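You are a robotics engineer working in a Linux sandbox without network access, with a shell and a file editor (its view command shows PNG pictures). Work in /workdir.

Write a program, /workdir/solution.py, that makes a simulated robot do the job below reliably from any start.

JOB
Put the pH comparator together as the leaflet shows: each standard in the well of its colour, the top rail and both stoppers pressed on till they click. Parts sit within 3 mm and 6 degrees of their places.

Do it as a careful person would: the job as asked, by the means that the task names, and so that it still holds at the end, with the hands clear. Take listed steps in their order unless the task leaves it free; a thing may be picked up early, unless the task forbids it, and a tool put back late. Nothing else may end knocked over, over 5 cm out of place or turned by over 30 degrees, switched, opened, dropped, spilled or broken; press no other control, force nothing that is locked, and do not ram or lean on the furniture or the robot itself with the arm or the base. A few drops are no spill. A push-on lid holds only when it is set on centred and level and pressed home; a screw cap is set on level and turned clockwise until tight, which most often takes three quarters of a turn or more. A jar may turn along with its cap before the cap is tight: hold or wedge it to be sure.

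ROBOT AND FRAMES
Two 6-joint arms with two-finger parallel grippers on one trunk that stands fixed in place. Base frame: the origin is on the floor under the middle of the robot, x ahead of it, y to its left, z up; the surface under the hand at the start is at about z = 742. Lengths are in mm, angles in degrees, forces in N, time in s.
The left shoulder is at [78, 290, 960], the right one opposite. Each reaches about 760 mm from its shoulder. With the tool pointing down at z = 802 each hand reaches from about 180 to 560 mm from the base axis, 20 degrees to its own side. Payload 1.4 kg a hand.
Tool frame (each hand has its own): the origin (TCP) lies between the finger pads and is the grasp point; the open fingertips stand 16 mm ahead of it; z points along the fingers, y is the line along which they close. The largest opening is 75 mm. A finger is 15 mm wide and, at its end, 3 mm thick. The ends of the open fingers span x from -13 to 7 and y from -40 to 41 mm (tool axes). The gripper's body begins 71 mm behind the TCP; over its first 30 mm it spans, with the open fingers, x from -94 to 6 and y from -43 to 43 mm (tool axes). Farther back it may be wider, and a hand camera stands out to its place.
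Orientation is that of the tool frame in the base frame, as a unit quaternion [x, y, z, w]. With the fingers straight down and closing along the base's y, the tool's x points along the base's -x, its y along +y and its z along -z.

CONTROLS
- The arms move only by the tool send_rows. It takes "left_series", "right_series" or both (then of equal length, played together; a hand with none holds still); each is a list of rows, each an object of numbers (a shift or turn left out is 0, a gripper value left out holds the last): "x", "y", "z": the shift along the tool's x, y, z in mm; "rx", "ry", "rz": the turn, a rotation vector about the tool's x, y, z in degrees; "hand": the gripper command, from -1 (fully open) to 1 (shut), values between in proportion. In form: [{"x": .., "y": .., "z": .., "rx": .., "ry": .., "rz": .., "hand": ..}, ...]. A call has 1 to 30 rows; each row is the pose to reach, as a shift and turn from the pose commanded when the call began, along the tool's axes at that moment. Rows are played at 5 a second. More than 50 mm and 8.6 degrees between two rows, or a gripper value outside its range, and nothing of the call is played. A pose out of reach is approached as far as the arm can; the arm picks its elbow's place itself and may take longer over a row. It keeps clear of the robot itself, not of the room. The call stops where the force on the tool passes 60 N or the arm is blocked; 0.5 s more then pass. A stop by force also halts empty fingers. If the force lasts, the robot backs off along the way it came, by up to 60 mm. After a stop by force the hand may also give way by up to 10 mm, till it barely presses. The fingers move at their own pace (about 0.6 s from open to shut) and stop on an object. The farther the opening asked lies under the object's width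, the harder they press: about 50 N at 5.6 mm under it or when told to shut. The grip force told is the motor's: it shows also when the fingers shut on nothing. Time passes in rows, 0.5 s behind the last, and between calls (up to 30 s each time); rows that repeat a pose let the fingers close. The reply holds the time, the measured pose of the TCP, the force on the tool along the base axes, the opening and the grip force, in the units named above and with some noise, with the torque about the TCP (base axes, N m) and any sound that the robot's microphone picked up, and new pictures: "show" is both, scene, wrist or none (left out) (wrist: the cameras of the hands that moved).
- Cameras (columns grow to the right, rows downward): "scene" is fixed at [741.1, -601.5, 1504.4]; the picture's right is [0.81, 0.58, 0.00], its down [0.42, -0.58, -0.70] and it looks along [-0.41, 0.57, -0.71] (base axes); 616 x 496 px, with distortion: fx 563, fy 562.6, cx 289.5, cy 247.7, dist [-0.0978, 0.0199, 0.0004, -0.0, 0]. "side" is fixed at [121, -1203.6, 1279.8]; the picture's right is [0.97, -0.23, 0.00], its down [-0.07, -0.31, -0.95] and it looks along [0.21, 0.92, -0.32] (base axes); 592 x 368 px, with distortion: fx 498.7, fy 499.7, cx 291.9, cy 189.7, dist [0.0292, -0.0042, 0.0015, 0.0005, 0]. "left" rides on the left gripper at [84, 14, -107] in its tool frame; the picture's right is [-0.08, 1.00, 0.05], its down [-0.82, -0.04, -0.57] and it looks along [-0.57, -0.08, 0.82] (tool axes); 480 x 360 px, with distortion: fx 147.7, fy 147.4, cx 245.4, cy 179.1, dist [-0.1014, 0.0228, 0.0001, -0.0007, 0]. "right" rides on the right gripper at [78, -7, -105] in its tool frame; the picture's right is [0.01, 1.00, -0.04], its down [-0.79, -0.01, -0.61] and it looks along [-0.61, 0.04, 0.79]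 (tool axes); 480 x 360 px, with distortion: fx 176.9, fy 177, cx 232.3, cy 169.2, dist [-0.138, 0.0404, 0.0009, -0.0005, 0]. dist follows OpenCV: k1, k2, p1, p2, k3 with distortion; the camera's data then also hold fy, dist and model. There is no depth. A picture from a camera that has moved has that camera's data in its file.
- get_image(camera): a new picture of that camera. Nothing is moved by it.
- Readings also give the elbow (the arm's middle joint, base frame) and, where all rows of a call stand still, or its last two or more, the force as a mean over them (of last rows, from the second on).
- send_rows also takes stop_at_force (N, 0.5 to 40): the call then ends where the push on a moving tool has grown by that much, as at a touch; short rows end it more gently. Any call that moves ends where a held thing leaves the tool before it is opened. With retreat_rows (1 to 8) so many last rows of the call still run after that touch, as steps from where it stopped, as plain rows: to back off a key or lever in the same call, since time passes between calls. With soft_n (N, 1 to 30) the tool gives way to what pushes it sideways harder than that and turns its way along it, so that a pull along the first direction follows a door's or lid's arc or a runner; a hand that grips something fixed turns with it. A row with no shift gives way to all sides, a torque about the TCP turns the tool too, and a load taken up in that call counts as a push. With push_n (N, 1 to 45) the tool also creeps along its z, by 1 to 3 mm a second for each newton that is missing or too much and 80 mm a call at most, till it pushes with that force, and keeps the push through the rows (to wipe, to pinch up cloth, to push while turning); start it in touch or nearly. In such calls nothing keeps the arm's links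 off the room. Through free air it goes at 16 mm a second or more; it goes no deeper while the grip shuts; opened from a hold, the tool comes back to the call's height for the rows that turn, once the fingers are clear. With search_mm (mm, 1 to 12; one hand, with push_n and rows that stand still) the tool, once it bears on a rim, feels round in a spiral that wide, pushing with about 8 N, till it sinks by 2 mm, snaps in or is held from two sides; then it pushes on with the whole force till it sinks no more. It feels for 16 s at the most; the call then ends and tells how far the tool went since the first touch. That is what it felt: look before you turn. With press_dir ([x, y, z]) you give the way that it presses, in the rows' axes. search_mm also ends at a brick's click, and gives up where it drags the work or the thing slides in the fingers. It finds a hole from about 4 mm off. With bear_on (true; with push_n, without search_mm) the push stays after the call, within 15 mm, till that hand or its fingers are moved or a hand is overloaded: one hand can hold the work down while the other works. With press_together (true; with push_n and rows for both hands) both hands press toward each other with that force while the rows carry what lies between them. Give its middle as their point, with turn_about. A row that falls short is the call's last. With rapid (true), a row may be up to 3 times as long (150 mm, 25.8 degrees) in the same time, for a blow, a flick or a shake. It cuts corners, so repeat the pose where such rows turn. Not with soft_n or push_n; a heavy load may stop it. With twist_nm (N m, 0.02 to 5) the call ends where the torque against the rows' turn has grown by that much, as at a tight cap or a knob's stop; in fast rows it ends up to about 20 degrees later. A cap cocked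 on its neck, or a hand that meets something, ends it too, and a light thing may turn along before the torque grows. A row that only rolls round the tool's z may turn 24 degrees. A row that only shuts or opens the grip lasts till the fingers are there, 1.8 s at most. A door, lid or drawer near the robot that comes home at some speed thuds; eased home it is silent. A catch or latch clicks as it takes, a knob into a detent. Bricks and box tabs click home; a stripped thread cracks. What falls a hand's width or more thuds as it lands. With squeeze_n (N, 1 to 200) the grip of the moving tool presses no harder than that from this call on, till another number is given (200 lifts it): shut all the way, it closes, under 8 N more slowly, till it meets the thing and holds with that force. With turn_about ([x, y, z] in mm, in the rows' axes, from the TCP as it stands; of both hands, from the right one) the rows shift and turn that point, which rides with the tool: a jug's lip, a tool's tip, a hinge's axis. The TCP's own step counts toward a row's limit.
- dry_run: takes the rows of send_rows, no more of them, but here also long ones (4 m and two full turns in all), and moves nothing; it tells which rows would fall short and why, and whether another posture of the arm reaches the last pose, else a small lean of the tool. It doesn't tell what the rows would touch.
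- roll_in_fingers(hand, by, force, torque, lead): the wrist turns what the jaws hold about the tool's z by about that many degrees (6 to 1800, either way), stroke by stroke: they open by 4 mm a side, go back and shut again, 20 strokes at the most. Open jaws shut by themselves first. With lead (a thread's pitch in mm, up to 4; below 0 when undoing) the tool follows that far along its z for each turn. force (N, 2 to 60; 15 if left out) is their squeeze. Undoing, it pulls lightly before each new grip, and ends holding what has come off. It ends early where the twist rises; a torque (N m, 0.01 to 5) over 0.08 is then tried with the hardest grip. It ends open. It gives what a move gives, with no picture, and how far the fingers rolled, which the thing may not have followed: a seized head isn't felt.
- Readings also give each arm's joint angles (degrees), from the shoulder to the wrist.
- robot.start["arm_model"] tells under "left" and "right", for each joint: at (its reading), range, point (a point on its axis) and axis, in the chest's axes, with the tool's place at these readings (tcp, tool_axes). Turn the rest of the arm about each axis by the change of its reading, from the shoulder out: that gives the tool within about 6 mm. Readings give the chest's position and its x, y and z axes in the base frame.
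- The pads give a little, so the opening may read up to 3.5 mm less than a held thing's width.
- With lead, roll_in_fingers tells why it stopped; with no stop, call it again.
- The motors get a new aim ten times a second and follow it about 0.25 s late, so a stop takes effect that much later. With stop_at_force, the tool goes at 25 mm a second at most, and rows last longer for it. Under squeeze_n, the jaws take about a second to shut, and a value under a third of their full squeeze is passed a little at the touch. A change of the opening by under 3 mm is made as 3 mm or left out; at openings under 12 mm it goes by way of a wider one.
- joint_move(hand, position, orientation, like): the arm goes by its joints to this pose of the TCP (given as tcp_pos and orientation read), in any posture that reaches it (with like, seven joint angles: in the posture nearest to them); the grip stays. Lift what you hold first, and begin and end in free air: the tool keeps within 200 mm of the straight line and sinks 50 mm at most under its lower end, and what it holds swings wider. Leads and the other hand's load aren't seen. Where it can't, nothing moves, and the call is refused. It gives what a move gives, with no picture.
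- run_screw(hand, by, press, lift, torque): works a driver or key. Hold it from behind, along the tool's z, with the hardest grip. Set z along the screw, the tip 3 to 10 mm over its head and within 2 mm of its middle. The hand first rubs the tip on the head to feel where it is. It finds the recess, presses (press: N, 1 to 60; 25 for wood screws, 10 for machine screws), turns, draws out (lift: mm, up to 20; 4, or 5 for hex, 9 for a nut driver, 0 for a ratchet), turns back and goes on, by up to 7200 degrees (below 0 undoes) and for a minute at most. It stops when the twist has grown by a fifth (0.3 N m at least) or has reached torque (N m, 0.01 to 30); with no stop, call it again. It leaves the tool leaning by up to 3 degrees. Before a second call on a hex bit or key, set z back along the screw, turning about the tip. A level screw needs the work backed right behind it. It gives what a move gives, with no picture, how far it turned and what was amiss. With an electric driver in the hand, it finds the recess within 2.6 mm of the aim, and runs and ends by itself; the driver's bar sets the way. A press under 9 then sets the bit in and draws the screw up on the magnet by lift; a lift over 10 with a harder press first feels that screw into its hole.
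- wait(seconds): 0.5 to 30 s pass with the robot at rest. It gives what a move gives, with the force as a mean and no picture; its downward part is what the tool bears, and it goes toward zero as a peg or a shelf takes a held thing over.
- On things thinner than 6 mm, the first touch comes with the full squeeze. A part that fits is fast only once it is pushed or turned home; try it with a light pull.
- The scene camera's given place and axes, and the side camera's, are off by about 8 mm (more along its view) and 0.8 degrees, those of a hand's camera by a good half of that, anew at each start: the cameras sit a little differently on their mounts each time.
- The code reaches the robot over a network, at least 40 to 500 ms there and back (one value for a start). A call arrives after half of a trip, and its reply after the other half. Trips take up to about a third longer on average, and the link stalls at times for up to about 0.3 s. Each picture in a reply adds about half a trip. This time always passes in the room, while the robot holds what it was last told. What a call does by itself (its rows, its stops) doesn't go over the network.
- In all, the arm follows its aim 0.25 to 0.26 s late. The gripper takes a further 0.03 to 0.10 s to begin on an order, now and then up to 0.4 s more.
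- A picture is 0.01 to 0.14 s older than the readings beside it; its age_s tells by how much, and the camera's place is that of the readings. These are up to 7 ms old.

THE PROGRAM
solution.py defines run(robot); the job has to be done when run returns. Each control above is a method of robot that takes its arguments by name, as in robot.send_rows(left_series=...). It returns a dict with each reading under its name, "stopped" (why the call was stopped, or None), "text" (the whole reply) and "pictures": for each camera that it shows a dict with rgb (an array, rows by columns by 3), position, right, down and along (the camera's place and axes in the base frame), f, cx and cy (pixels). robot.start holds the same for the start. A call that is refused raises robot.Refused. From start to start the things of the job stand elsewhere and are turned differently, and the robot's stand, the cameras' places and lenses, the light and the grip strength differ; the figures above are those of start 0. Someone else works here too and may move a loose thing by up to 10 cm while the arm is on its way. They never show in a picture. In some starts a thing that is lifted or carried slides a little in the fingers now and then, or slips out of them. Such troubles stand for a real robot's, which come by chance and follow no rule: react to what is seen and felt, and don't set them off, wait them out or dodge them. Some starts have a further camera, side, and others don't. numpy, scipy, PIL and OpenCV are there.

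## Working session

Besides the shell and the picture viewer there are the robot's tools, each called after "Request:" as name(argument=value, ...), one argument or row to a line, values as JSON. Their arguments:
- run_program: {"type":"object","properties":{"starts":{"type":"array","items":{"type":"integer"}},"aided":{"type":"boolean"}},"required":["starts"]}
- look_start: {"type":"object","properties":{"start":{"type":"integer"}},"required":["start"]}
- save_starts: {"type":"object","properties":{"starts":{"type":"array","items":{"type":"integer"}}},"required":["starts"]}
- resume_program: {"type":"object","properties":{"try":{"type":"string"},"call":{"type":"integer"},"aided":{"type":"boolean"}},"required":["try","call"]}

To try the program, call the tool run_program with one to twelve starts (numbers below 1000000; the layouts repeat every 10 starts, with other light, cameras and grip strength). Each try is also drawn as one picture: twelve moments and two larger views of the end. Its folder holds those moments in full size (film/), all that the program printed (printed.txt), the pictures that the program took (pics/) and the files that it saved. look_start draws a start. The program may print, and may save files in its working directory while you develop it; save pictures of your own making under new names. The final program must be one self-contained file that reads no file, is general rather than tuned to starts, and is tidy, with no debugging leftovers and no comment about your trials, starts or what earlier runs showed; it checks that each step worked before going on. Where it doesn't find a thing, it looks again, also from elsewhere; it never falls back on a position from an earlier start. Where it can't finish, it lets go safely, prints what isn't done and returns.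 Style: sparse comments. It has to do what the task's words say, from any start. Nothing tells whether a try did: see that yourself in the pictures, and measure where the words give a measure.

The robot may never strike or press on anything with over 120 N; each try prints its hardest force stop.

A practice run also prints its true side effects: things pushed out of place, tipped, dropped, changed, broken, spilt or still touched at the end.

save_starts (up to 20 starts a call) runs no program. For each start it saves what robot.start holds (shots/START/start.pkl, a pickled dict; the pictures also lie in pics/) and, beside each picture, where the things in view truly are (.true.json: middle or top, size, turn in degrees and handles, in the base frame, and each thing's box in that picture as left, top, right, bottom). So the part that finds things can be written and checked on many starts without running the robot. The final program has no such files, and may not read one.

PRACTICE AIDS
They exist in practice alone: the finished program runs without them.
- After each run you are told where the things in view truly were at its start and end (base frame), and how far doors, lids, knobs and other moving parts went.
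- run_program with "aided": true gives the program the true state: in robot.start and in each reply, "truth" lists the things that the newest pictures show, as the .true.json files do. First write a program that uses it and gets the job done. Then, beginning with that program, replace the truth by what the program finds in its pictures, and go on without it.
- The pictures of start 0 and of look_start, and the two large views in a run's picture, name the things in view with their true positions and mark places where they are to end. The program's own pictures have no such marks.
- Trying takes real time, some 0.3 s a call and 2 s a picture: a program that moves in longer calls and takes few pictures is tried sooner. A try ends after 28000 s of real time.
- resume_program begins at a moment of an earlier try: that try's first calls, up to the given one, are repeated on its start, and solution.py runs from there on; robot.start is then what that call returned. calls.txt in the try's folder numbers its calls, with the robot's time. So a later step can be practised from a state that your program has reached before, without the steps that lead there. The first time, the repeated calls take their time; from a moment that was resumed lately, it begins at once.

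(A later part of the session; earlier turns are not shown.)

View /workdir/v/a.png

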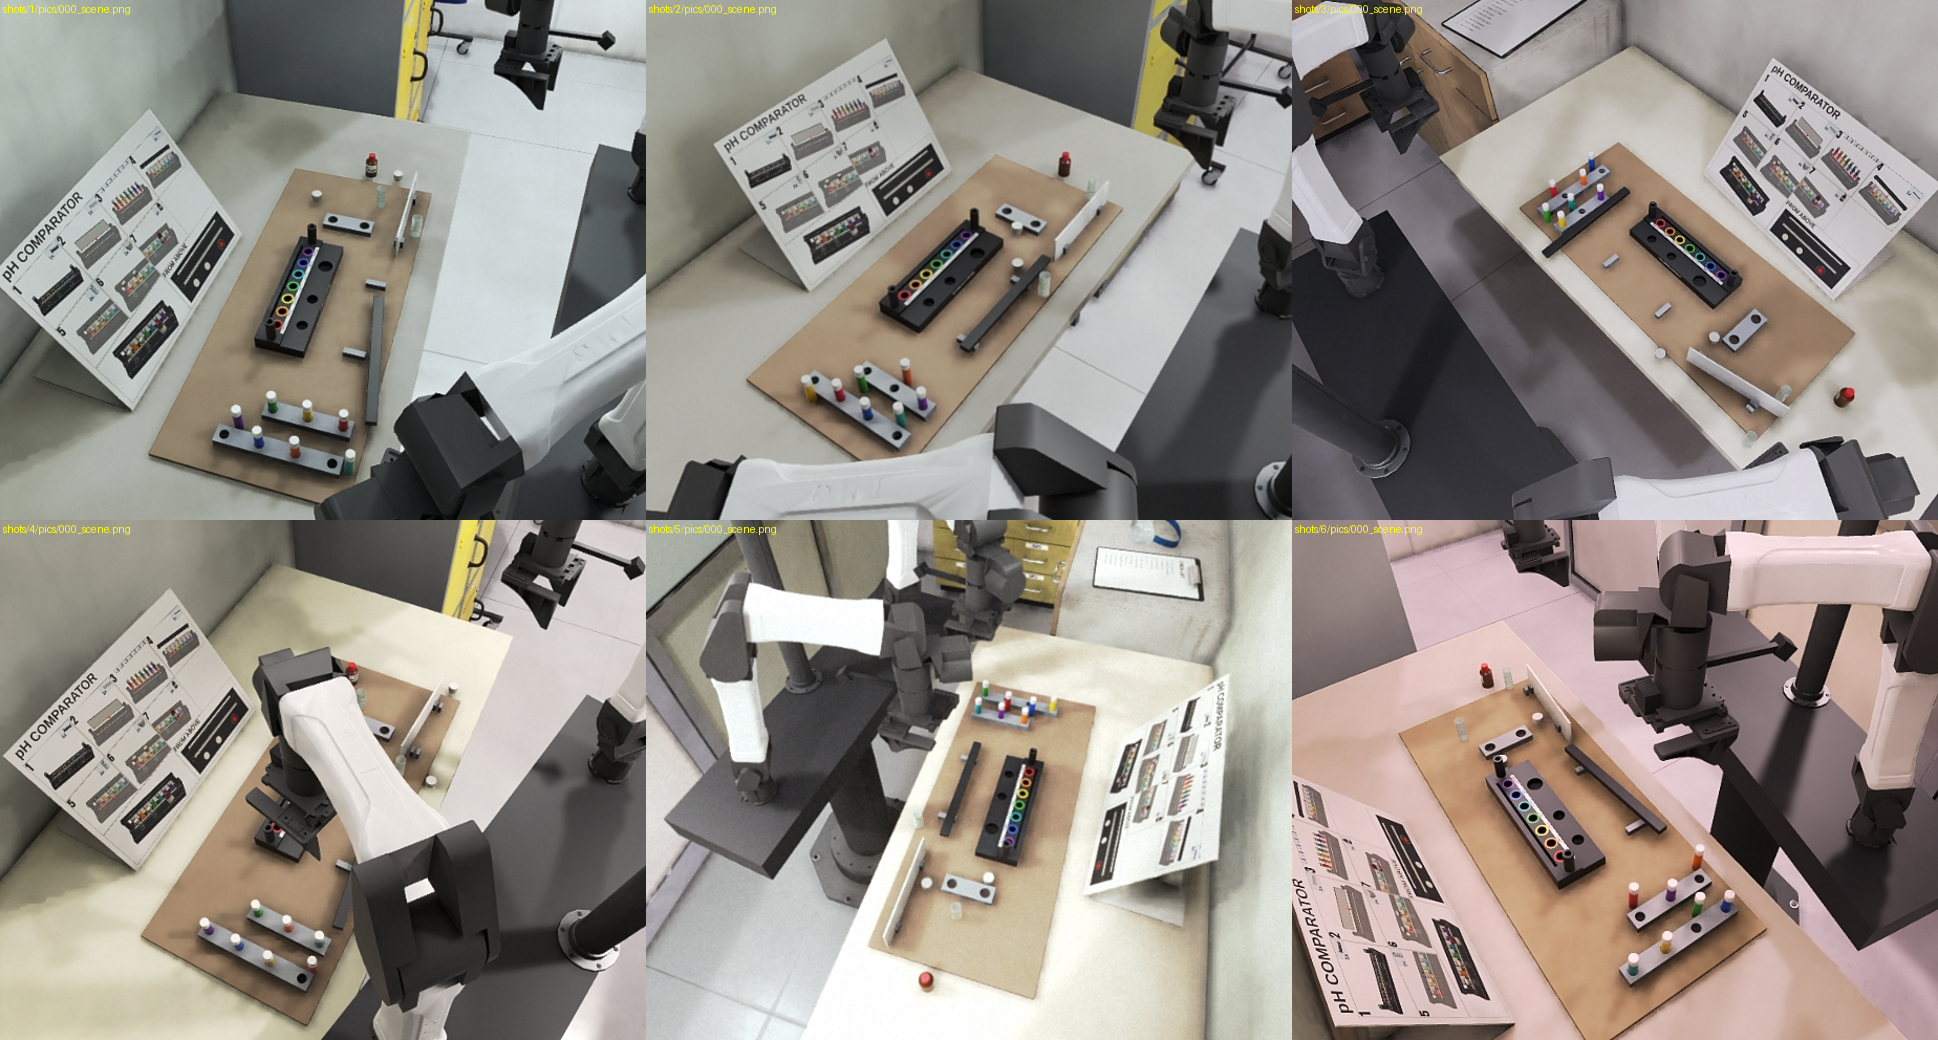

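View /workdir/v/b.png

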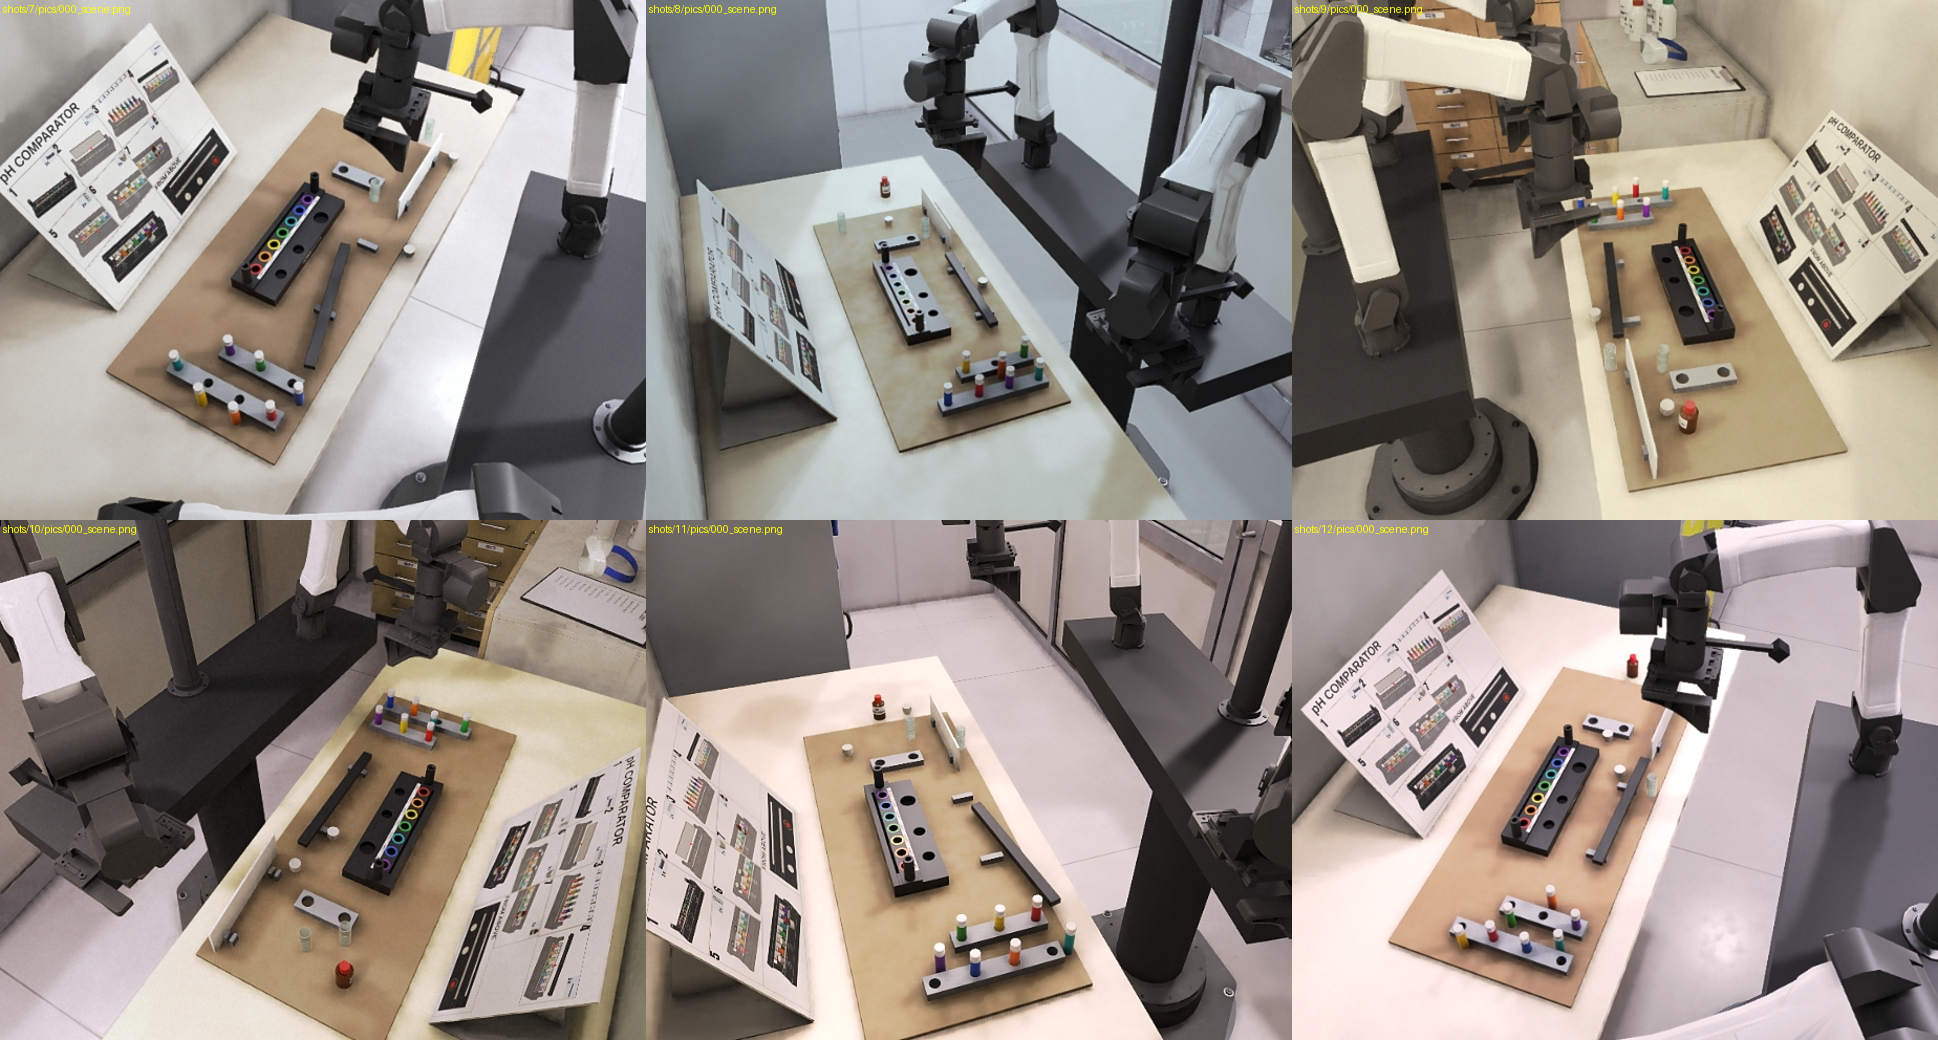

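```bash
cd /workdir; cat > tr.py <<'E'
import json,glob
def truth(s):
    T={}
    for f in glob.glob(f'shots/{s}/pics/*.true.json'):
        for t in json.load(open(f))['things']:
            T[(t['name'],tuple(t.get('centre',t.get('top',[]))))]=t
    return sorted(T.values(),key=lambda t:t['name'].split()[-1]+t['name'])
if __name__=='__main__':
  for s in list(range(10))+[10]:
    print(s)
    for t in truth(s):
        print('  ',t['name'][:10].ljust(10),*[int(x) for x in t['centre']],'|',*[int(x) for x in t['size']],'|',int(t['yaw']),t['tilt'],'|',*[int(x) for x in t['foot_top_z']],*[k for k in t if k not in('name','centre','size','yaw','tilt','foot_top_z','box')])
E
python tr.py
```

```text
0
   comparator 472 -25 785 | 262 89 70 | -84 0 | 750 820
   brown work 446 -28 755 | 736 320 25 | -84 0 | 742 768
   indicator  545 -316 778 | 27 27 56 | 158 0 | 750 806
   comparator 510 -260 775 | 19 19 50 | -117 0 | 750 801
   comparator 464 -303 775 | 19 19 50 | -138 0 | 750 801
   top rail   342 -24 764 | 260 19 21 | -86 0 | 753 774
   opal scree 332 -287 779 | 209 4 58 | -81 0 | 750 808
   blue stand 295 268 780 | 15 15 60 | -149 0 | 750 810
   green stan 468 286 780 | 15 15 60 | -167 0 | 750 810
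   orange sta 352 274 780 | 15 15 60 | -172 0 | 750 810
   purple sta 301 206 780 | 15 15 60 | 159 0 | 750 810
   red standa 417 218 780 | 15 15 60 | 113 0 | 750 810
   teal stand 407 254 780 | 15 15 60 | 72 0 | 750 810
   yellow sta 359 212 780 | 15 15 60 | 149 0 | 750 810
   cell stopp 365 -193 760 | 21 21 19 | -65 0 | 750 770
   cell stopp 382 -99 760 | 21 21 19 | 8 0 | 750 770
1
   indicator  604 -293 761 | 26 26 54 | 162 0 | 734 788
   comparator 452 -141 765 | 19 19 48 | 152 0 | 741 789
   comparator 546 -194 765 | 19 19 48 | 168 0 | 741 789
   top rail   419 170 751 | 250 19 20 | 108 0 | 741 762
   opal scree 482 -166 769 | 201 4 56 | 98 0 | 741 797
   blue stand 519 386 770 | 14 14 58 | -36 0 | 741 799
   green stan 527 326 770 | 14 14 58 | -56 0 | 741 799
   orange sta 464 378 770 | 14 14 58 | 34 0 | 741 799
   purple sta 563 368 770 | 14 14 58 | 59 0 | 741 799
   red standa 416 311 770 | 14 14 58 | -153 0 | 741 799
   teal stand 383 365 770 | 14 14 58 | 88 0 | 741 799
   yellow sta 472 318 770 | 14 14 58 | -47 0 | 741 799
   cell stopp 674 -158 750 | 20 20 19 | -10 0 | 741 760
   cell stopp 544 -299 743 | 20 20 19 | -167 0 | 734 752
2
   indicator  550 -542 757 | 26 26 54 | 23 0 | 730 784
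   comparator 464 -494 762 | 19 19 49 | 161 0 | 737 786
   comparator 416 -218 762 | 19 19 49 | -73 0 | 737 786
   top rail   453 -158 751 | 251 19 21 | 88 0 | 740 761
   opal scree 436 -397 766 | 202 4 56 | 88 0 | 737 794
   blue stand 510 146 766 | 14 14 58 | -131 0 | 737 795
   green stan 553 108 766 | 14 14 58 | 160 0 | 737 795
   orange sta 503 59 766 | 14 14 58 | -43 0 | 737 795
   purple sta 452 87 766 | 14 14 58 | 24 0 | 737 795
   red standa 566 144 766 | 14 14 58 | 142 0 | 737 795
   teal stand 464 126 766 | 14 14 58 | 79 0 | 737 795
   yellow sta 608 164 766 | 14 14 58 | -37 0 | 737 795
   cell stopp 537 -327 747 | 21 21 19 | -16 0 | 737 756
   cell stopp 486 -244 747 | 21 21 19 | 77 0 | 737 756
3
   indicator  630 -398 773 | 26 26 54 | 150 0 | 746 799
   comparator 543 -324 777 | 19 19 48 | 74 0 | 753 801
   comparator 440 -342 770 | 19 19 48 | 47 0 | 746 794
   top rail   501 215 760 | 248 19 20 | 6 2 | 745 774
   opal scree 490 -255 781 | 200 4 56 | 107 0 | 753 809
   blue stand 604 336 782 | 14 14 57 | 45 0 | 753 810
   green stan 438 276 782 | 14 14 57 | 120 0 | 753 810
   orange sta 558 306 782 | 14 14 57 | -140 0 | 753 810
   purple sta 562 246 782 | 14 14 57 | -86 0 | 753 810
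   red standa 486 323 782 | 14 14 57 | -20 0 | 753 810
   teal stand 496 266 782 | 14 14 57 | -31 0 | 753 810
   yellow sta 451 239 782 | 14 14 57 | 77 0 | 753 810
   cell stopp 526 -164 762 | 20 20 19 | 165 0 | 753 772
   cell stopp 425 -122 755 | 20 20 19 | -49 0 | 746 764
4
   comparator 466 26 772 | 257 87 68 | -76 0 | 738 807
   brown work 442 20 743 | 722 314 25 | -76 0 | 730 755
   indicator  591 -258 766 | 27 27 55 | -95 0 | 738 793
   comparator 369 -128 763 | 19 19 49 | 130 0 | 738 788
   comparator 532 -214 763 | 19 19 49 | 61 0 | 738 788
   top rail   308 72 751 | 255 19 21 | -68 2 | 738 765
   opal scree 403 -250 767 | 205 4 57 | 100 0 | 738 795
   blue stand 364 314 768 | 14 14 59 | 87 0 | 738 797
   green stan 379 254 768 | 14 14 59 | 15 0 | 738 797
   orange sta 323 240 768 | 14 14 59 | 67 0 | 738 797
   purple sta 419 327 768 | 14 14 59 | -93 0 | 738 797
   red standa 251 262 768 | 14 14 59 | 76 0 | 738 797
   teal stand 268 226 768 | 14 14 59 | 75 0 | 738 797
   yellow sta 308 300 768 | 14 14 59 | 163 0 | 738 797
   cell stopp 408 -385 740 | 21 21 19 | -42 0 | 730 750
   cell stopp 308 -151 740 | 21 21 19 | -133 0 | 730 750
5
   comparator 517 -71 787 | 260 89 69 | -83 0 | 753 822
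   brown work 492 -74 758 | 732 318 25 | -83 0 | 745 770
   indicator  513 -471 773 | 27 27 56 | -177 0 | 745 801
   comparator 352 -188 778 | 19 19 50 | -4 0 | 753 803
   comparator 509 -337 778 | 19 19 50 | 38 0 | 753 803
   top rail   398 -69 766 | 258 19 21 | 97 0 | 756 777
   opal scree 404 -339 782 | 208 4 58 | 97 0 | 753 810
   blue stand 463 211 783 | 14 14 60 | -41 0 | 753 812
   green stan 335 217 783 | 14 14 60 | 12 0 | 753 812
   orange sta 457 169 783 | 14 14 60 | -68 0 | 753 812
   purple sta 400 162 783 | 14 14 60 | -66 0 | 753 812
   red standa 401 203 783 | 14 14 60 | -50 0 | 753 812
   teal stand 342 155 783 | 14 14 60 | -113 0 | 753 812
   yellow sta 507 238 783 | 14 14 60 | 179 0 | 753 812
   cell stopp 430 -306 762 | 21 21 19 | -54 0 | 753 772
   cell stopp 536 -245 762 | 21 21 19 | 114 0 | 753 772
6
   comparator 486 7 786 | 260 89 69 | -80 0 | 752 821
   brown work 462 3 757 | 731 318 25 | -80 0 | 744 769
   indicator  472 -406 772 | 27 27 56 | 41 0 | 744 800
   comparator 433 -367 777 | 19 19 50 | -125 0 | 752 802
   comparator 563 -254 777 | 19 19 50 | 128 0 | 752 802
   top rail   348 -6 765 | 258 19 21 | 107 0 | 755 776
   opal scree 381 -255 781 | 208 4 58 | 95 0 | 752 809
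   blue stand 288 284 782 | 14 14 60 | 19 0 | 752 811
   green stan 330 269 782 | 14 14 60 | -92 0 | 752 811
   orange sta 288 195 782 | 14 14 60 | -154 0 | 752 811
   purple sta 356 233 782 | 14 14 60 | -80 0 | 752 811
   red standa 411 215 782 | 14 14 60 | 111 0 | 752 811
   teal stand 459 315 782 | 14 14 60 | 42 0 | 752 811
   yellow sta 402 305 782 | 14 14 60 | 64 0 | 752 811
   cell stopp 512 -152 761 | 21 21 19 | 18 0 | 752 771
   cell stopp 412 -235 761 | 21 21 19 | 15 0 | 752 771
7
   comparator 528 -205 773 | 256 87 68 | -97 0 | 739 807
   brown work 503 -202 744 | 720 313 25 | -97 0 | 731 756
   indicator  483 -545 766 | 27 27 55 | -101 0 | 739 794
   comparator 376 -578 756 | 19 19 49 | 18 0 | 731 781
   comparator 423 -366 764 | 19 19 49 | -118 0 | 739 788
   top rail   416 -106 752 | 254 19 21 | -83 1 | 739 765
   opal scree 355 -434 767 | 205 4 57 | 83 0 | 739 796
   blue stand 396 71 768 | 14 14 59 | 177 0 | 739 798
   green stan 472 45 768 | 14 14 59 | 61 0 | 739 798
   orange sta 472 135 768 | 14 14 59 | -129 0 | 739 798
   purple sta 528 38 768 | 14 14 59 | 63 0 | 739 798
   red standa 423 113 768 | 14 14 59 | 40 0 | 739 798
   teal stand 592 92 768 | 14 14 59 | 168 0 | 739 798
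   yellow sta 533 127 768 | 14 14 59 | 70 0 | 739 798
   cell stopp 324 -269 741 | 21 21 19 | 39 0 | 731 750
   cell stopp 308 -523 748 | 21 21 19 | -28 0 | 739 758
8
   comparator 461 -59 775 | 250 85 67 | -91 0 | 742 808
   brown work 437 -58 746 | 704 306 24 | -91 0 | 734 758
   indicator  378 -491 761 | 26 26 54 | -137 0 | 734 788
   comparator 522 -360 766 | 19 19 48 | 114 0 | 742 790
   comparator 352 -267 766 | 19 19 48 | 4 0 | 742 790
   top rail   340 -37 755 | 248 19 20 | 89 0 | 744 765
   opal scree 316 -298 769 | 200 4 56 | 89 0 | 742 797
   blue stand 495 237 770 | 14 14 57 | -127 0 | 742 799
   green stan 327 181 770 | 14 14 57 | -56 0 | 742 799
   orange sta 381 202 770 | 14 14 57 | 115 0 | 742 799
   purple sta 384 240 770 | 14 14 57 | -79 0 | 742 799
   red standa 440 238 770 | 14 14 57 | 7 0 | 742 799
   teal stand 329 241 770 | 14 14 57 | 31 0 | 742 799
   yellow sta 438 178 770 | 14 14 57 | 2 0 | 742 799
   cell stopp 414 -346 751 | 20 20 19 | -151 0 | 742 760
   cell stopp 307 -48 751 | 20 20 19 | 30 0 | 742 760
9
   comparator 586 -240 777 | 269 92 72 | -99 0 | 741 813
   brown work 561 -236 746 | 757 329 26 | -99 0 | 733 759
   indicator  458 -519 770 | 28 28 58 | -126 0 | 741 799
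   comparator 465 -402 767 | 20 20 52 | -130 0 | 741 793
   comparator 384 -369 767 | 20 20 52 | -36 0 | 741 793
   top rail   447 -191 755 | 267 20 22 | 76 0 | 744 766
   opal scree 397 -474 771 | 215 4 60 | 81 0 | 741 801
   blue stand 462 88 772 | 15 15 62 | 154 0 | 741 803
   green stan 478 34 772 | 15 15 62 | -117 0 | 741 803
   orange sta 537 25 772 | 15 15 62 | -94 0 | 741 803
   purple sta 596 16 772 | 15 15 62 | -5 0 | 741 803
   red standa 603 107 772 | 15 15 62 | 154 0 | 741 803
   teal stand 665 70 772 | 15 15 62 | -161 0 | 741 803
   yellow sta 547 89 772 | 15 15 62 | 173 0 | 741 803
   cell stopp 392 -250 751 | 22 22 20 | -67 0 | 741 761
   cell stopp 438 -483 751 | 22 22 20 | -135 0 | 741 761
10
   comparator 472 -25 785 | 262 89 70 | -84 0 | 750 820
   brown work 446 -28 755 | 736 320 25 | -84 0 | 742 768
   indicator  545 -316 778 | 27 27 56 | 158 0 | 750 806
   comparator 510 -260 775 | 19 19 50 | -117 0 | 750 801
   comparator 464 -303 775 | 19 19 50 | -138 0 | 750 801
   top rail   342 -24 764 | 260 19 21 | -86 0 | 753 774
   opal scree 332 -287 779 | 209 4 58 | -81 0 | 750 808
   blue stand 295 268 780 | 15 15 60 | -149 0 | 750 810
   green stan 468 286 780 | 15 15 60 | -167 0 | 750 810
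   orange sta 352 274 780 | 15 15 60 | -172 0 | 750 810
   purple sta 301 206 780 | 15 15 60 | 159 0 | 750 810
   red standa 417 218 780 | 15 15 60 | 113 0 | 750 810
   teal stand 407 254 780 | 15 15 60 | 72 0 | 750 810
   yellow sta 359 212 780 | 15 15 60 | 149 0 | 750 810
   cell stopp 365 -193 760 | 21 21 19 | -65 0 | 750 770
   cell stopp 382 -99 760 | 21 21 19 | 8 0 | 750 770
```

```bash
cd /workdir; mkdir -p dev; cat > dev/base.py <<'E'
import numpy as np, pickle, time
from scipy.spatial.transform import Rotation as Rot
DOWN=np.diag([-1.,1,-1])
def ori(yaw=0,pitch=0,roll=0):
    return Rot.from_euler('ZYX',[yaw,-pitch,roll],degrees=True).as_matrix()@DOWN
class X:
    def __init__(s,robot):
        s.r=robot; s.last=robot.start; s.log=[('start',{},robot.start)]
        s.cmd={h:s.pose(h) for h in('left','right')}
    def pose(s,h): return np.array(s.last[h+'_tcp_pos']),Rot.from_quat(s.last[h+'_orientation']).as_matrix()
    def call(s,name,**k):
        try: o=getattr(s.r,name)(**k)
        except s.r.Refused as e:
            print('REFUSED',name,e); return None
        s.log.append((name,k,o))
        if 'left_tcp_pos' in o or 'right_tcp_pos' in o: s.last={**s.last,**o}
        return o
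    def move(s,h,p,R,hand=None,step=40,hold=0,**k):
        p0,R0=s.cmd[h]; d=R0.T@(np.array(p)-p0); w=Rot.from_matrix(R0.T@R).as_rotvec(degrees=True)
        n=int(max(1,np.ceil(np.linalg.norm(d)/step),np.ceil(np.linalg.norm(w)/8)))
        rows=[dict(zip(('x','y','z','rx','ry','rz'),map(float,np.r_[d,w]*min(1,(i+1)/n)))) for i in range(n+hold)]
        if hand is not None:
            for r in rows: r['hand']=hand
        o=s.call('send_rows',**{h+'_series':rows},**k)
        if o is None: return
        s.cmd[h]=(np.array(p,float),R)
        if o['stopped']: print('STOP',o['stopped'])
        return o
    def err(s,h,p,R):
        q,Q=s.pose(h); return np.array(p)-q,Rot.from_matrix(R@Q.T).as_rotvec(degrees=True)
    def goto(s,h,p,R,n=2,v=False,**k):
        s.move(h,p,R,**k)
        for i in range(n+1):
            e,w=s.err(h,p,R)
            if v: print('  err',e.round(1),w.round(2),s.last[h+'_wrist_force'])
            if i==n: break
            s.move(h,s.cmd[h][0]+e,Rot.from_rotvec(w,degrees=True).as_matrix()@s.cmd[h][1])
    def pic(s,c): return s.call('get_image',camera=c)
    def save(s): pickle.dump(s.log,open('log.pkl','wb'))
E
cat dev/base.py - > solution.py <<'E'
def run(robot):
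    x=X(robot)
    print([a for a in dir(robot) if not a.startswith('_')])
    x.goto('left',[300,400,950],ori(),v=True)
    print(x.last['text'])
    o=x.pic('scene'); print(o['text'],list(o))
    for p,R in [([480,-25,900],ori()),([550,-25,870],ori()),([560,-25,860],ori(0,20)),([490,-25,850],ori()),([500,-100,860],ori(30)),([520,-250,860],ori()),([430,-250,860],ori()),([400,-100,840],ori()),([480,-50,860],ori(90)),([480,-100,900],ori(-45))]:
        print(p)
        x.goto('right',p,R,n=3,v=True)
        x.pic('right')
    print(x.last['text'])
    x.goto('right',[480,-25,950],ori(0,60),v=True); x.pic('right')
    x.goto('right',[600,-25,1050],ori(0,70),v=True); x.pic('right')
    x.goto('right',[400,-100,900],ori(),v=True)
    for g in (0,0.6,1):
        o=x.move('right',*x.cmd['right'],hand=g,hold=3); print(o['right_finger_gap'],o['right_grip_force'],o['clock']); x.pic('right')
    x.pic('scene');x.pic('side')
    print(x.call('dry_run',right_series=[dict(x=-400)])['text'])
    x.save()
E
```

```text
(no output)
```

Request:
run_program(
  starts=[0],
  aided=true,
)

```text
start 0: the program ran to its end; ended at 112 s after 74 calls; force stops 0; side effects: none; picture: runs/002_start0/film.png
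truly, at the start (base frame, mm): green standard middle [468.0, 286.0, 780.0], turned -167.0 degrees; purple standard middle [301.0, 206.0, 780.0], turned 159.0 degrees; orange standard middle [352.0, 274.0, 780.0], turned -172.0 degrees; blue standard middle [295.0, 268.0, 780.0], turned -149.0 degrees; red standard middle [417.0, 218.0, 780.0], turned 113.0 degrees; teal standard middle [407.0, 254.0, 780.0], turned 72.0 degrees; yellow standard middle [359.0, 212.0, 780.0], turned 149.0 degrees; opal screen middle [332.0, -287.0, 779.0], turned -81.0 degrees; comparator cell middle [510.0, -260.0, 775.0], turned -117.0 degrees; comparator cell middle [464.0, -303.0, 775.0], turned -138.0 degrees; indicator bottle middle [545.0, -316.0, 778.0], turned 158.0 degrees; top rail middle [342.0, -24.0, 764.0], turned -86.0 degrees; cell stopper middle [365.0, -193.0, 760.0], turned -65.0 degrees; cell stopper middle [382.0, -99.0, 760.0], turned 8.0 degrees; brown work board middle [446.0, -28.0, 755.0], turned -84.0 degrees; comparator block middle [472.0, -25.0, 785.0], turned -84.0 degrees
truly, at the end (base frame, mm): green standard middle [468.0, 286.0, 780.0], turned -167.0 degrees; purple standard middle [301.0, 206.0, 780.0], turned 159.0 degrees; orange standard middle [352.0, 274.0, 780.0], turned -172.0 degrees; blue standard middle [295.0, 268.0, 780.0], turned -149.0 degrees; red standard middle [417.0, 218.0, 780.0], turned 113.0 degrees; teal standard middle [407.0, 254.0, 780.0], turned 72.0 degrees; yellow standard middle [359.0, 212.0, 780.0], turned 149.0 degrees; opal screen middle [332.0, -287.0, 779.0], turned -81.0 degrees; comparator cell middle [510.0, -260.0, 775.0], turned -117.0 degrees; comparator cell middle [464.0, -303.0, 775.0], turned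 -138.0 degrees; indicator bottle middle [545.0, -316.0, 778.0], turned 158.0 degrees; top rail middle [342.0, -24.0, 764.0], turned -86.0 degrees; cell stopper middle [365.0, -193.0, 760.0], turned -65.0 degrees; cell stopper middle [382.0, -99.0, 760.0], turned 8.0 degrees; comparator block middle [472.0, -25.0, 785.0], turned -84.0 degrees; brown work board middle [446.0, -28.0, 755.0], turned -84.0 degrees
4] [-0.1, -1.1, 0.1]
  err [ 16.9  38.1 -74. ] [-1.26  5.74  5.97] [-2.4, -1.3, -1.1]
  err [-38.8  -9.4 -40.4] [ 1.26 -0.34 -1.03] [-3.9, -1.4, -2.0]
  err [-29.  -12.7   3.7] [ 1.6  -1.37 -2.41] [1.0, 0.4, 0.6]
[480, -50, 860]
  err [222.5 -92.9 -71.8] [-16.87  33.24  12.65] [0.5, 3.6, 0.5]
  err [  17.9   32.6 -110.1] [-1.54  7.05  1.3 ] [-5.7, -4.6, -3.6]
  err [  14.1   29.6 -114.3] [-2.43  7.62  0.57] [-4.8, -2.3, -2.1]
  err [  10.6   27.5 -111.3] [-2.59  7.78  0.57] [-4.8, -3.4, -3.1]
[480, -100, 900]
  err [364.6 -31.  -56.8] [-19.65  46.99 -16.92] [1.0, 0.1, 0.3]
  err [ 167.6  -48.9 -214. ] [-7.74 20.17 -2.49] [-2.6, -1.4, -3.4]
  err [ 173.   -45.9 -211.9] [-6.88 18.31 -3.1 ] [-2.4, -1.6, -4.2]
  err [ 171.5  -46.9 -213.3] [-7.09 18.4  -3.09] [-3.0, -1.6, -2.8]
clock: 80.9
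left_tcp_pos: [302.1, 403.4, 950.3]
left_orientation: [0.01, 1.0, 0.002, 0.004]
left_wrist_force: [-1.1, -1.0, -1.1]
left_torque: [0.04, 0.05, -0.04]
left_finger_gap: 75.1
left_grip_force: 0.1
left_joint angles: [-19.7, 6.9, 0.0, 104.0, 68.7, 90.1, -20.9]
left_elbow: [108.9, 316.9, 1222.0]
right_tcp_pos: [308.5, -53.1, 1113.3]
right_orientation: [0.352, 0.92, 0.118, 0.124]
right_wrist_force: [-3.0, -1.6, -2.8]
right_torque: [0.03, -0.04, -0.03]
right_finger_gap: 75.1
right_grip_force: 0.0
right_joint angles: [40.6, 8.3, 0.0, 65.8, 87.2, 96.0, 81.5]
right_elbow: [104.0, -261.9, 1221.1]
right hand out of reach, approached as far as the arm can: row 1 (row 1: joint 4 at its end (1 is at the shoulder); short by 37.0 mm and 3.0 degrees)
right joints allow a turn about the tool's z of: [30.0, 0.0]
chest position: [-0.1, -0.0, 960.1]
chest axes: [[1.0, 0.0, 0.0], [0.0, 1.0, 0.0], [0.0, 0.0, 1.0]]
  err [276.7  32.3  73.1] [-38.61  -5.15  15.32] [0.6, -0.1, 1.5]
  err [  7.5 120.   32.5] [-3.9   2.32  3.31] [-2.2, -1.3, 0.7]
  err [-39.   53.4 -83.3] [-2.27  4.84 -3.17] [-2.1, -2.5, -1.1]
  err [283.1 121.7 114.6] [-38.33  -4.36  13.73] [1.1, -0.1, -0.3]
  err [-15.4 174.5 -26.5] [-5.15  3.71  3.95] [-3.4, -0.4, 0.3]
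  err [ -49.    41.  -114.3] [-1.63  3.07 -3.66] [-3.2, -2.2, -1.5]
  err [204.6 -29.9  55.6] [-34.43   9.8   13.54] [2.3, 1.2, 0.2]
  err [21.8 63.9  9.1] [-4.7   2.29  1.03] [-2.5, -0.1, 0.2]
  err [-12.9  29.6 -40.9] [-0.57  1.15 -2.75] [-3.2, -1.3, -1.0]
38.0 0.0 105.1
15.1 0.0 107.6
0.0 38.2 110.0
right hand would fall short: row 1 (row 1: joint 4 at its end (1 is at the shoulder); short by 365.0 mm and 0.0 degrees; no clear posture reaches the last pose from here)
```

```bash
cd /workdir; ls runs/002_start0 runs/002_start0/pics | head -30; head -75 runs/002_start0/printed.txt | cut -c1-260; head -12 runs/002_start0/calls.txt | cut -c1-200
```

```text
runs/002_start0:
calls.txt
film
film.png
log.pkl
pics
printed.txt
solution.py

runs/002_start0/pics:
000_left.json
000_left.png
000_right.json
000_right.png
000_scene.json
000_scene.png
000_side.json
000_side.png
004_scene.json
004_scene.png
010_right.json
010_right.png
016_right.json
016_right.png
022_right.json
022_right.png
028_right.json
028_right.png
035_right.json
035_right.png
['Refused', 'start']
  err [8.7 6.3 0.2] [ 0.23 -1.15 -2.06] [-3.4, -0.4, -0.9]
  err [-1.1 -0.5 -0.7] [-0.11 -0.11  1.26] [-3.0, -2.4, -0.9]
  err [-1.4 -3.  -0.4] [-0.23  0.23  1.26] [-0.6, -1.6, -1.5]
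clock: 4.3
left_tcp_pos: [301.4, 403.0, 950.4]
left_orientation: [0.011, 1.0, 0.002, 0.002]
left_wrist_force: [-0.6, -1.6, -1.5]
left_torque: [0.01, 0.07, 0.0]
left_finger_gap: 75.1
left_grip_force: 0.0
left_joint angles: [-19.6, 6.9, 0.0, 104.0, 68.9, 90.1, -20.9]
left_elbow: [108.9, 316.9, 1222.0]
right_tcp_pos: [312.6, -107.2, 971.9]
right_orientation: [-0.007, 1.0, 0.007, -0.005]
right_wrist_force: [0.6, 0.0, 0.6]
right_torque: [0.02, -0.01, 0.03]
right_finger_gap: 75.1
right_grip_force: 0.1
right_joint angles: [32.6, 18.1, 0.0, 85.5, 76.4, 89.0, 31.8]
right_elbow: [145.9, -245.3, 1211.0]
left joints allow a turn about the tool's z of: [100.0, -150.0]
chest position: [-0.1, -0.0, 960.1]
chest axes: [[1.0, 0.0, 0.0], [0.0, 1.0, 0.0], [0.0, 0.0, 1.0]]
taken ['stopped', 'text', 'taken', 'truth', 'pictures']
[480, -25, 900]
  err [ 43.   15.3 -17.2] [-1.95  1.6   0.23] [-6.8, -2.9, -2.6]
  err [ 38.9  13.1 -22.7] [-2.75  2.87  0.11] [-6.7, -3.5, -2.1]
  err [ 36.9  11.9 -22.5] [-2.87  3.21  0.  ] [-5.5, -2.6, -1.5]
  err [ 35.1  10.8 -19.5] [-2.98  3.21  0.  ] [-6.6, -3.3, -1.6]
[550, -25, 870]
  err [171.8  71.5 -75.7] [-6.08  7.    1.03] [0.2, 0.1, 2.0]
  err [ 67.9  18.7 -42.2] [-5.96  6.54  0.  ] [-4.9, -1.6, -1.5]
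  err [ 66.   17.9 -45.3] [-6.43  7.23  0.  ] [-3.9, -1.8, -1.0]
  err [ 66.   17.9 -45.3] [-6.43  7.23  0.  ] [-4.2, -2.4, -1.9]
[560, -25, 860]
  err [389.7 134.  -28.8] [-25.65  22.07  -1.22] [0.8, 1.4, 4.4]
  err [  59.6   45.1 -175.8] [-3.59  7.1   2.51] [-2.2, -1.6, -2.7]
  err [  63.3   47.2 -174.5] [-2.89  6.01  2.52] [-4.4, -1.7, -2.0]
  err [  60.    45.5 -171.1] [-2.89  6.01  2.52] [-4.4, -2.8, -1.9]
[490, -25, 850]
  err [334.5 150.6 -78. ] [-18.29  30.87   3.15] [2.2, -1.0, 1.8]
  err [  88.5   68.2 -178.3] [-3.67 10.22  2.87] [-5.9, -2.8, -2.9]
  err [  90.3   69.1 -177.5] [-3.21  9.18  2.75] [-5.3, -1.9, -3.0]
  err [  88.2   67.3 -177.5] [-3.56  9.41  2.52] [-4.9, -1.9, -2.9]
[500, -100, 860]
  err [342.   88.8 -23.5] [-16.54  25.65  22.92] [0.6, -0.4, 1.1]
  err [331.3 100.2 -19.2] [-13.85  25.95  26.33] [-2.7, 1.5, -2.1]
  err [331.5  99.2 -18.7] [-14.01  25.64  26.  ] [-2.6, 1.8, -2.9]
  err [331.5  99.2 -18.8] [-14.01  25.64  26.  ] [-2.3, 1.2, -3.2]
[520, -250, 860]
  err [ 260.  -175.3   26.2] [-12.28  37.42   6.31] [-1.7, -8.4, 11.3]
  err [  71.9   47.3 -112.7] [-4.82  9.07  5.62] [-2.7, -0.2, -1.2]
  err [  38.    30.6 -103.2] [-4.01  3.44  2.06] [-5.5, 0.2, -3.0]
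  err [  31.5   30.8 -107.6] [-4.01  4.93  2.06] [-5.8, -0.9, -2.6]
[430, -250, 860]
  err [ 234.7 -118.    16.5] [-16.93  33.16   7.82] [1.5, -0.6, -0.3]
  err [ 48.6  53.9 -83.4] [-2.41  5.5   4.82] [-1.4, 0.2, -1.1]
  err [-40.7   1.5 -64. ] [ 1.37  0.   -1.6 ] [-4.1, -0.3, -2.7]
  err [-39.6 -18.3  -1.8] [ 1.49 -2.63 -1.26] [0.7, 0.4, 0.4]
[400, -100, 840]
  err [ 203.6 -121.   -24.5] [-17.51  33.15   7.94] [-0.1, -1.1, 0.1]
  err [ 16.9  38.1 -74. ] [-1.26  5.74  5.97] [-2.4, -1.3, -1.1]
  err [-38.8  -9.4 -40.4] [ 1.26 -0.34 -1.03] [-3.9, -1.4, -2.0]
  err [-29.  -12.7   3.7] [ 1.6  -1.37 -2.41] [1.0, 0.4, 0.6]
[480, -50, 860]
  err [222.5 -92.9 -71.8] [-16.87  33.24  12.65] [0.5, 3.6, 0.5]
  err [  17.9   32.6 -110.1] [-1.54  7.05  1.3 ] [-5.7, -4.6, -3.6]
  err [  14.1   29.6 -114.3] [-2.43  7.62  0.57] [-4.8, -2.3, -2.1]
  err [  10.6   27.5 -111.3] [-2.59  7.78  0.57] [-4.8, -3.4, -3.1]
[480, -100, 900]
  err [364.6 -31.  -56.8] [-19.65  46.99 -16.92] [1.0, 0.1, 0.3]
  err [ 167.6  -48.9 -214. ] [-7.74 20.17 -2.49] [-2.6, -1.4, -3.4]
  err [ 173.   -45.9 -211.9] [-6.88 18.31 -3.1 ] [-2.4, -1.6, -4.2]
  err [ 171.5  -46.9 -213.3] [-7.09 18.4  -3.09] [-3.0, -1.6, -2.8]
1 2.1 s send_rows
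2 3.2 s send_rows
3 4.3 s send_rows
4 4.7 s get_image
5 6.6 s send_rows
6 7.8 s send_rows
7 8.9 s send_rows
8 10.0 s send_rows
9 10.4 s get_image
10 11.9 s send_rows
11 13.6 s send_rows
12 14.7 s send_rows
```

```bash
cd /workdir; cat > dev/kin.py <<'E'
import numpy as np
from scipy.spatial.transform import Rotation as Rot
def rotv(w):
    a=np.sqrt(w[0]*w[0]+w[1]*w[1]+w[2]*w[2])
    K=np.array([[0,-w[2],w[1]],[w[2],0,-w[0]],[-w[1],w[0],0]],float)
    if a<1e-9: return np.eye(3)+K
    return np.eye(3)+np.sin(a)/a*K+(1-np.cos(a))/a**2*K@K
J=[0,1,3,4,5,6]
class Kin:
    def __init__(s,m,chest):
        s.at=np.array(m['at'])[J]; s.rng=np.array(m['range'])[J]; s.pt=np.array(m['point'])[J]+chest
        s.ax=np.array(m['axis'])[J]; s.ax/=np.linalg.norm(s.ax,axis=1)[:,None]
        s.tcp=np.array(m['tcp'])+chest; s.R=Rot.from_matrix(np.array(m['tool_axes']).T).as_matrix()
    def fk(s,q):
        R=np.eye(3); t=np.zeros(3); P=[];A=[]
        for i in range(6):
            P.append(R@s.pt[i]+t); A.append(R@s.ax[i])
            Q=rotv(s.ax[i]*np.radians(q[i]-s.at[i]))
            t=t+R@(s.pt[i]-Q@s.pt[i]); R=R@Q
        return R@s.tcp+t,R@s.R,np.array(P),np.array(A)
    def ik(s,p,R,q=None):
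        q=s.at.copy() if q is None else np.array(q,float)
        for i in range(60):
            p0,R0,P,A=s.fk(q)
            e=np.r_[p-p0,200*Rot.from_matrix(R@R0.T).as_rotvec()]
            if np.abs(e).max()<1e-3: break
            Jm=np.c_[np.cross(A,p0-P),200*A].T
            d=np.linalg.solve(Jm.T@Jm+4*np.eye(6),Jm.T@e)
            q+=np.degrees(d*min(1,.3/np.abs(d).max()))
        return q,np.abs(e).max()
E
cat > t.py <<'E'
import sys; sys.path.insert(0,'dev')
from kin import *; from base import *
np.set_printoptions(suppress=True,precision=2,linewidth=160)
L=pickle.load(open('runs/002_start0/log.pkl','rb'))
st=L[0][2]
K=Kin(st['arm_model']['right'],np.array(st['chest position']))
for n,k,o in L[::7]:
    if 'right_tcp_pos' in o:
        q=np.array(o['right_joint angles'])[J]; p,R,_,_=K.fk(q)
        print(q,p-o['right_tcp_pos'],Rot.from_matrix(R@Rot.from_quat(o['right_orientation']).as_matrix().T).as_rotvec(degrees=True))
# reach along radial
for z in (750,770,800,830,860,900,950):
  out=[]
  for pitch in (0,10,20,30,45):
    ok=[]
    q=None
    for r in range(100,800,5):
        q,e=K.ik(np.array([60+r,-300,z]),ori(0,pitch),q)
        if e<.1 and (q>K.rng[:,0]).all() and (q<K.rng[:,1]).all(): ok.append(r)
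        elif e>.1: q=None
    out.append((pitch,ok[0],ok[-1]))
  print(z,out)
from tr import truth
for s in range(10):
    T=truth(s)
    print(s,[(t['name'][:3]+t['name'].split()[-1][:3],int(np.hypot(t['centre'][0]-60,t['centre'][1]-300)),int(np.hypot(t['centre'][0]-60,t['centre'][1]+300))) for t in T])
print([t['name'] for t in L[0][2]['truth']])
E
python t.py
```

```text
[32.6 18.1 85.5 76.4 89.  31.8] [0.14 0.09 0.01] [ 0.04 -0.04 -0.  ]
[31.4 55.4 35.8 84.5 89.1 31.5] [-0.46  0.54  0.22] [ 0.15  0.02 -0.06]
[28.7 30.2 54.1 84.9 91.9 31.4] [-0.1   0.02  0.19] [ 0.09 -0.08  0.  ]
[ 49.3 -47.8 157.2  45.9 105.6  42.4] [-0.46  0.18  0.23] [0.07 0.03 0.05]
[ 56.5 -30.7 164.4  13.9 109.5  58.8] [-0.09  0.18  0.01] [-0.01 -0.06  0.08]
[26.8 50.4 55.1 75.3 91.  25.8] [-0.16  0.12  0.21] [ 0.01 -0.07 -0.03]
[ 28.4   8.3 131.8 -18.9 116.   19.3] [-0.25 -0.11 -0.29] [-0.04  0.03 -0.12]
[ 42.7 -11.8 158.9  -0.3  76.1  60.9] [-0.25  0.16 -0.02] [-0.04 -0.01 -0.05]
[23.5 37.  64.9 80.9 90.3 20.9] [ 0.07 -0.02  0.17] [ 0.04 -0.04 -0.03]
750 [(0, 100, 490), (10, 100, 530), (20, 140, 575), (30, 185, 615), (45, 245, 675)]
770 [(0, 100, 485), (10, 100, 530), (20, 130, 570), (30, 180, 615), (45, 245, 675)]
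800 [(0, 100, 485), (10, 100, 525), (20, 100, 570), (30, 150, 610), (45, 235, 670)]
830 [(0, 100, 480), (10, 100, 520), (20, 100, 565), (30, 100, 605), (45, 210, 670)]
860 [(0, 100, 470), (10, 100, 510), (20, 100, 555), (30, 100, 600), (45, 130, 665)]
900 [(0, 100, 450), (10, 100, 500), (20, 100, 540), (30, 100, 585), (45, 110, 655)]
950 [(0, 100, 415), (10, 100, 475), (20, 100, 520), (30, 100, 565), (45, 100, 635)]
0 [('comblo', 524, 495), ('broboa', 506, 472), ('indbot', 784, 485), ('comcel', 718, 451), ('comcel', 725, 404), ('toprai', 429, 394), ('opascr', 646, 272), ('blusta', 237, 614), ('gresta', 408, 714), ('orasta', 293, 644), ('pursta', 258, 560), ('redsta', 366, 629), ('teasta', 350, 653), ('yelsta', 311, 592), ('celsto', 579, 323), ('celsto', 512, 379)]
1 [('indbot', 804, 544), ('comcel', 590, 423), ('comcel', 692, 497), ('toprai', 381, 591), ('opascr', 628, 442), ('blusta', 466, 825), ('gresta', 467, 781), ('orasta', 411, 789), ('pursta', 507, 836), ('redsta', 356, 707), ('teasta', 329, 739), ('yelsta', 412, 742), ('celsto', 766, 630), ('celsto', 770, 484)]
2 [('indbot', 974, 546), ('comcel', 890, 448), ('comcel', 628, 365), ('toprai', 603, 417), ('opascr', 791, 388), ('blusta', 475, 633), ('gresta', 529, 639), ('orasta', 504, 570), ('pursta', 446, 550), ('redsta', 529, 673), ('teasta', 439, 587), ('yelsta', 564, 718), ('celsto', 787, 477), ('celsto', 690, 429)]
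3 [('indbot', 901, 578), ('comcel', 789, 483), ('comcel', 746, 382), ('toprai', 449, 678), ('opascr', 702, 432), ('blusta', 545, 836), ('gresta', 378, 688), ('orasta', 498, 784), ('pursta', 504, 741), ('redsta', 426, 754), ('teasta', 437, 714), ('yelsta', 395, 665), ('celsto', 657, 485), ('celsto', 557, 406)]
4 [('comblo', 489, 520), ('broboa', 473, 498), ('indbot', 770, 532), ('comcel', 527, 353), ('comcel', 697, 479), ('toprai', 336, 447), ('opascr', 648, 346), ('blusta', 304, 685), ('gresta', 322, 639), ('orasta', 269, 600), ('pursta', 360, 722), ('redsta', 194, 593), ('teasta', 220, 565), ('yelsta', 248, 649), ('celsto', 768, 358), ('celsto', 514, 289)]
5 [('comblo', 588, 511), ('broboa', 571, 487), ('indbot', 894, 484), ('comcel', 568, 312), ('comcel', 779, 450), ('toprai', 500, 409), ('opascr', 725, 346), ('blusta', 412, 650), ('gresta', 287, 585), ('orasta', 418, 614), ('pursta', 366, 573), ('redsta', 354, 607), ('teasta', 317, 535), ('yelsta', 451, 699), ('celsto', 710, 370), ('celsto', 723, 479)]
6 [('comblo', 517, 525), ('broboa', 499, 503), ('indbot', 817, 425), ('comcel', 764, 378), ('comcel', 748, 505), ('toprai', 420, 411), ('opascr', 641, 324), ('blusta', 228, 626), ('gresta', 271, 629), ('orasta', 251, 544), ('pursta', 303, 609), ('redsta', 361, 623), ('teasta', 399, 733), ('yelsta', 342, 694), ('celsto', 639, 475), ('celsto', 640, 357)]
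7 [('comblo', 688, 477), ('broboa', 669, 453), ('indbot', 944, 488), ('comcel', 933, 420), ('comcel', 758, 368), ('toprai', 539, 405), ('opascr', 791, 324), ('blusta', 406, 500), ('gresta', 484, 537), ('orasta', 443, 599), ('pursta', 536, 577), ('redsta', 408, 549), ('teasta', 571, 660), ('yelsta', 503, 637), ('celsto', 627, 265), ('celsto', 859, 333)]
8 [('comblo', 538, 467), ('broboa', 519, 447), ('indbot', 852, 370), ('comcel', 805, 465), ('comcel', 637, 293), ('toprai', 438, 384), ('opascr', 650, 256), ('blusta', 439, 691), ('gresta', 292, 550), ('orasta', 335, 595), ('pursta', 329, 629), ('redsta', 385, 658), ('teasta', 275, 604), ('yelsta', 397, 609), ('celsto', 736, 356), ('celsto', 426, 352)]
9 [('comblo', 753, 529), ('broboa', 733, 505), ('indbot', 910, 454), ('comcel', 810, 417), ('comcel', 743, 331), ('toprai', 625, 402), ('opascr', 844, 379), ('blusta', 454, 558), ('gresta', 495, 535), ('orasta', 550, 577), ('pursta', 606, 622), ('redsta', 576, 678), ('teasta', 647, 709), ('yelsta', 530, 623), ('celsto', 642, 335), ('celsto', 869, 419)]
['green standard', 'purple standard', 'orange standard', 'blue standard', 'red standard', 'teal standard', 'yellow standard', 'opal screen', 'comparator cell', 'comparator cell', 'indicator bottle', 'top rail', 'cell stopper', 'cell stopper', 'brown work board', 'comparator block']
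```

Request:
look_start(
  start=1,
)

```text
clock: 0.0
left_tcp_pos: [222.9, 509.8, 959.7]
left_orientation: [-0.007, 1.0, 0.001, -0.003]
left_wrist_force: [0.3, 0.4, 0.7]
left_torque: [-0.01, -0.01, 0.01]
left_finger_gap: 75.1
left_grip_force: 0.0
left_joint angles: [-45.3, 5.3, 0.0, 103.7, 71.1, 90.3, -44.5]
left_elbow: [91.0, 332.0, 1223.0]
right_tcp_pos: [292.3, -412.8, 956.7]
right_orientation: [0.008, 1.0, -0.003, -0.011]
right_wrist_force: [-0.3, 0.1, 0.2]
right_torque: [0.0, -0.05, -0.01]
right_finger_gap: 75.1
right_grip_force: 0.0
right_joint angles: [-21.9, 7.0, 0.0, 102.7, 71.4, 90.7, -21.1]
right_elbow: [108.0, -319.1, 1221.9]
chest position: [0.1, 0.0, 960.0]
chest axes: [[1.0, 0.0, 0.0], [0.0, 1.0, 0.0], [0.0, 0.0, 1.0]]
pictures: runs/003_start1/pics/000_scene.png, runs/003_start1/pics/000_right.png, runs/003_start1/pics/000_left.png, runs/003_start1/pics/000_side.png
```

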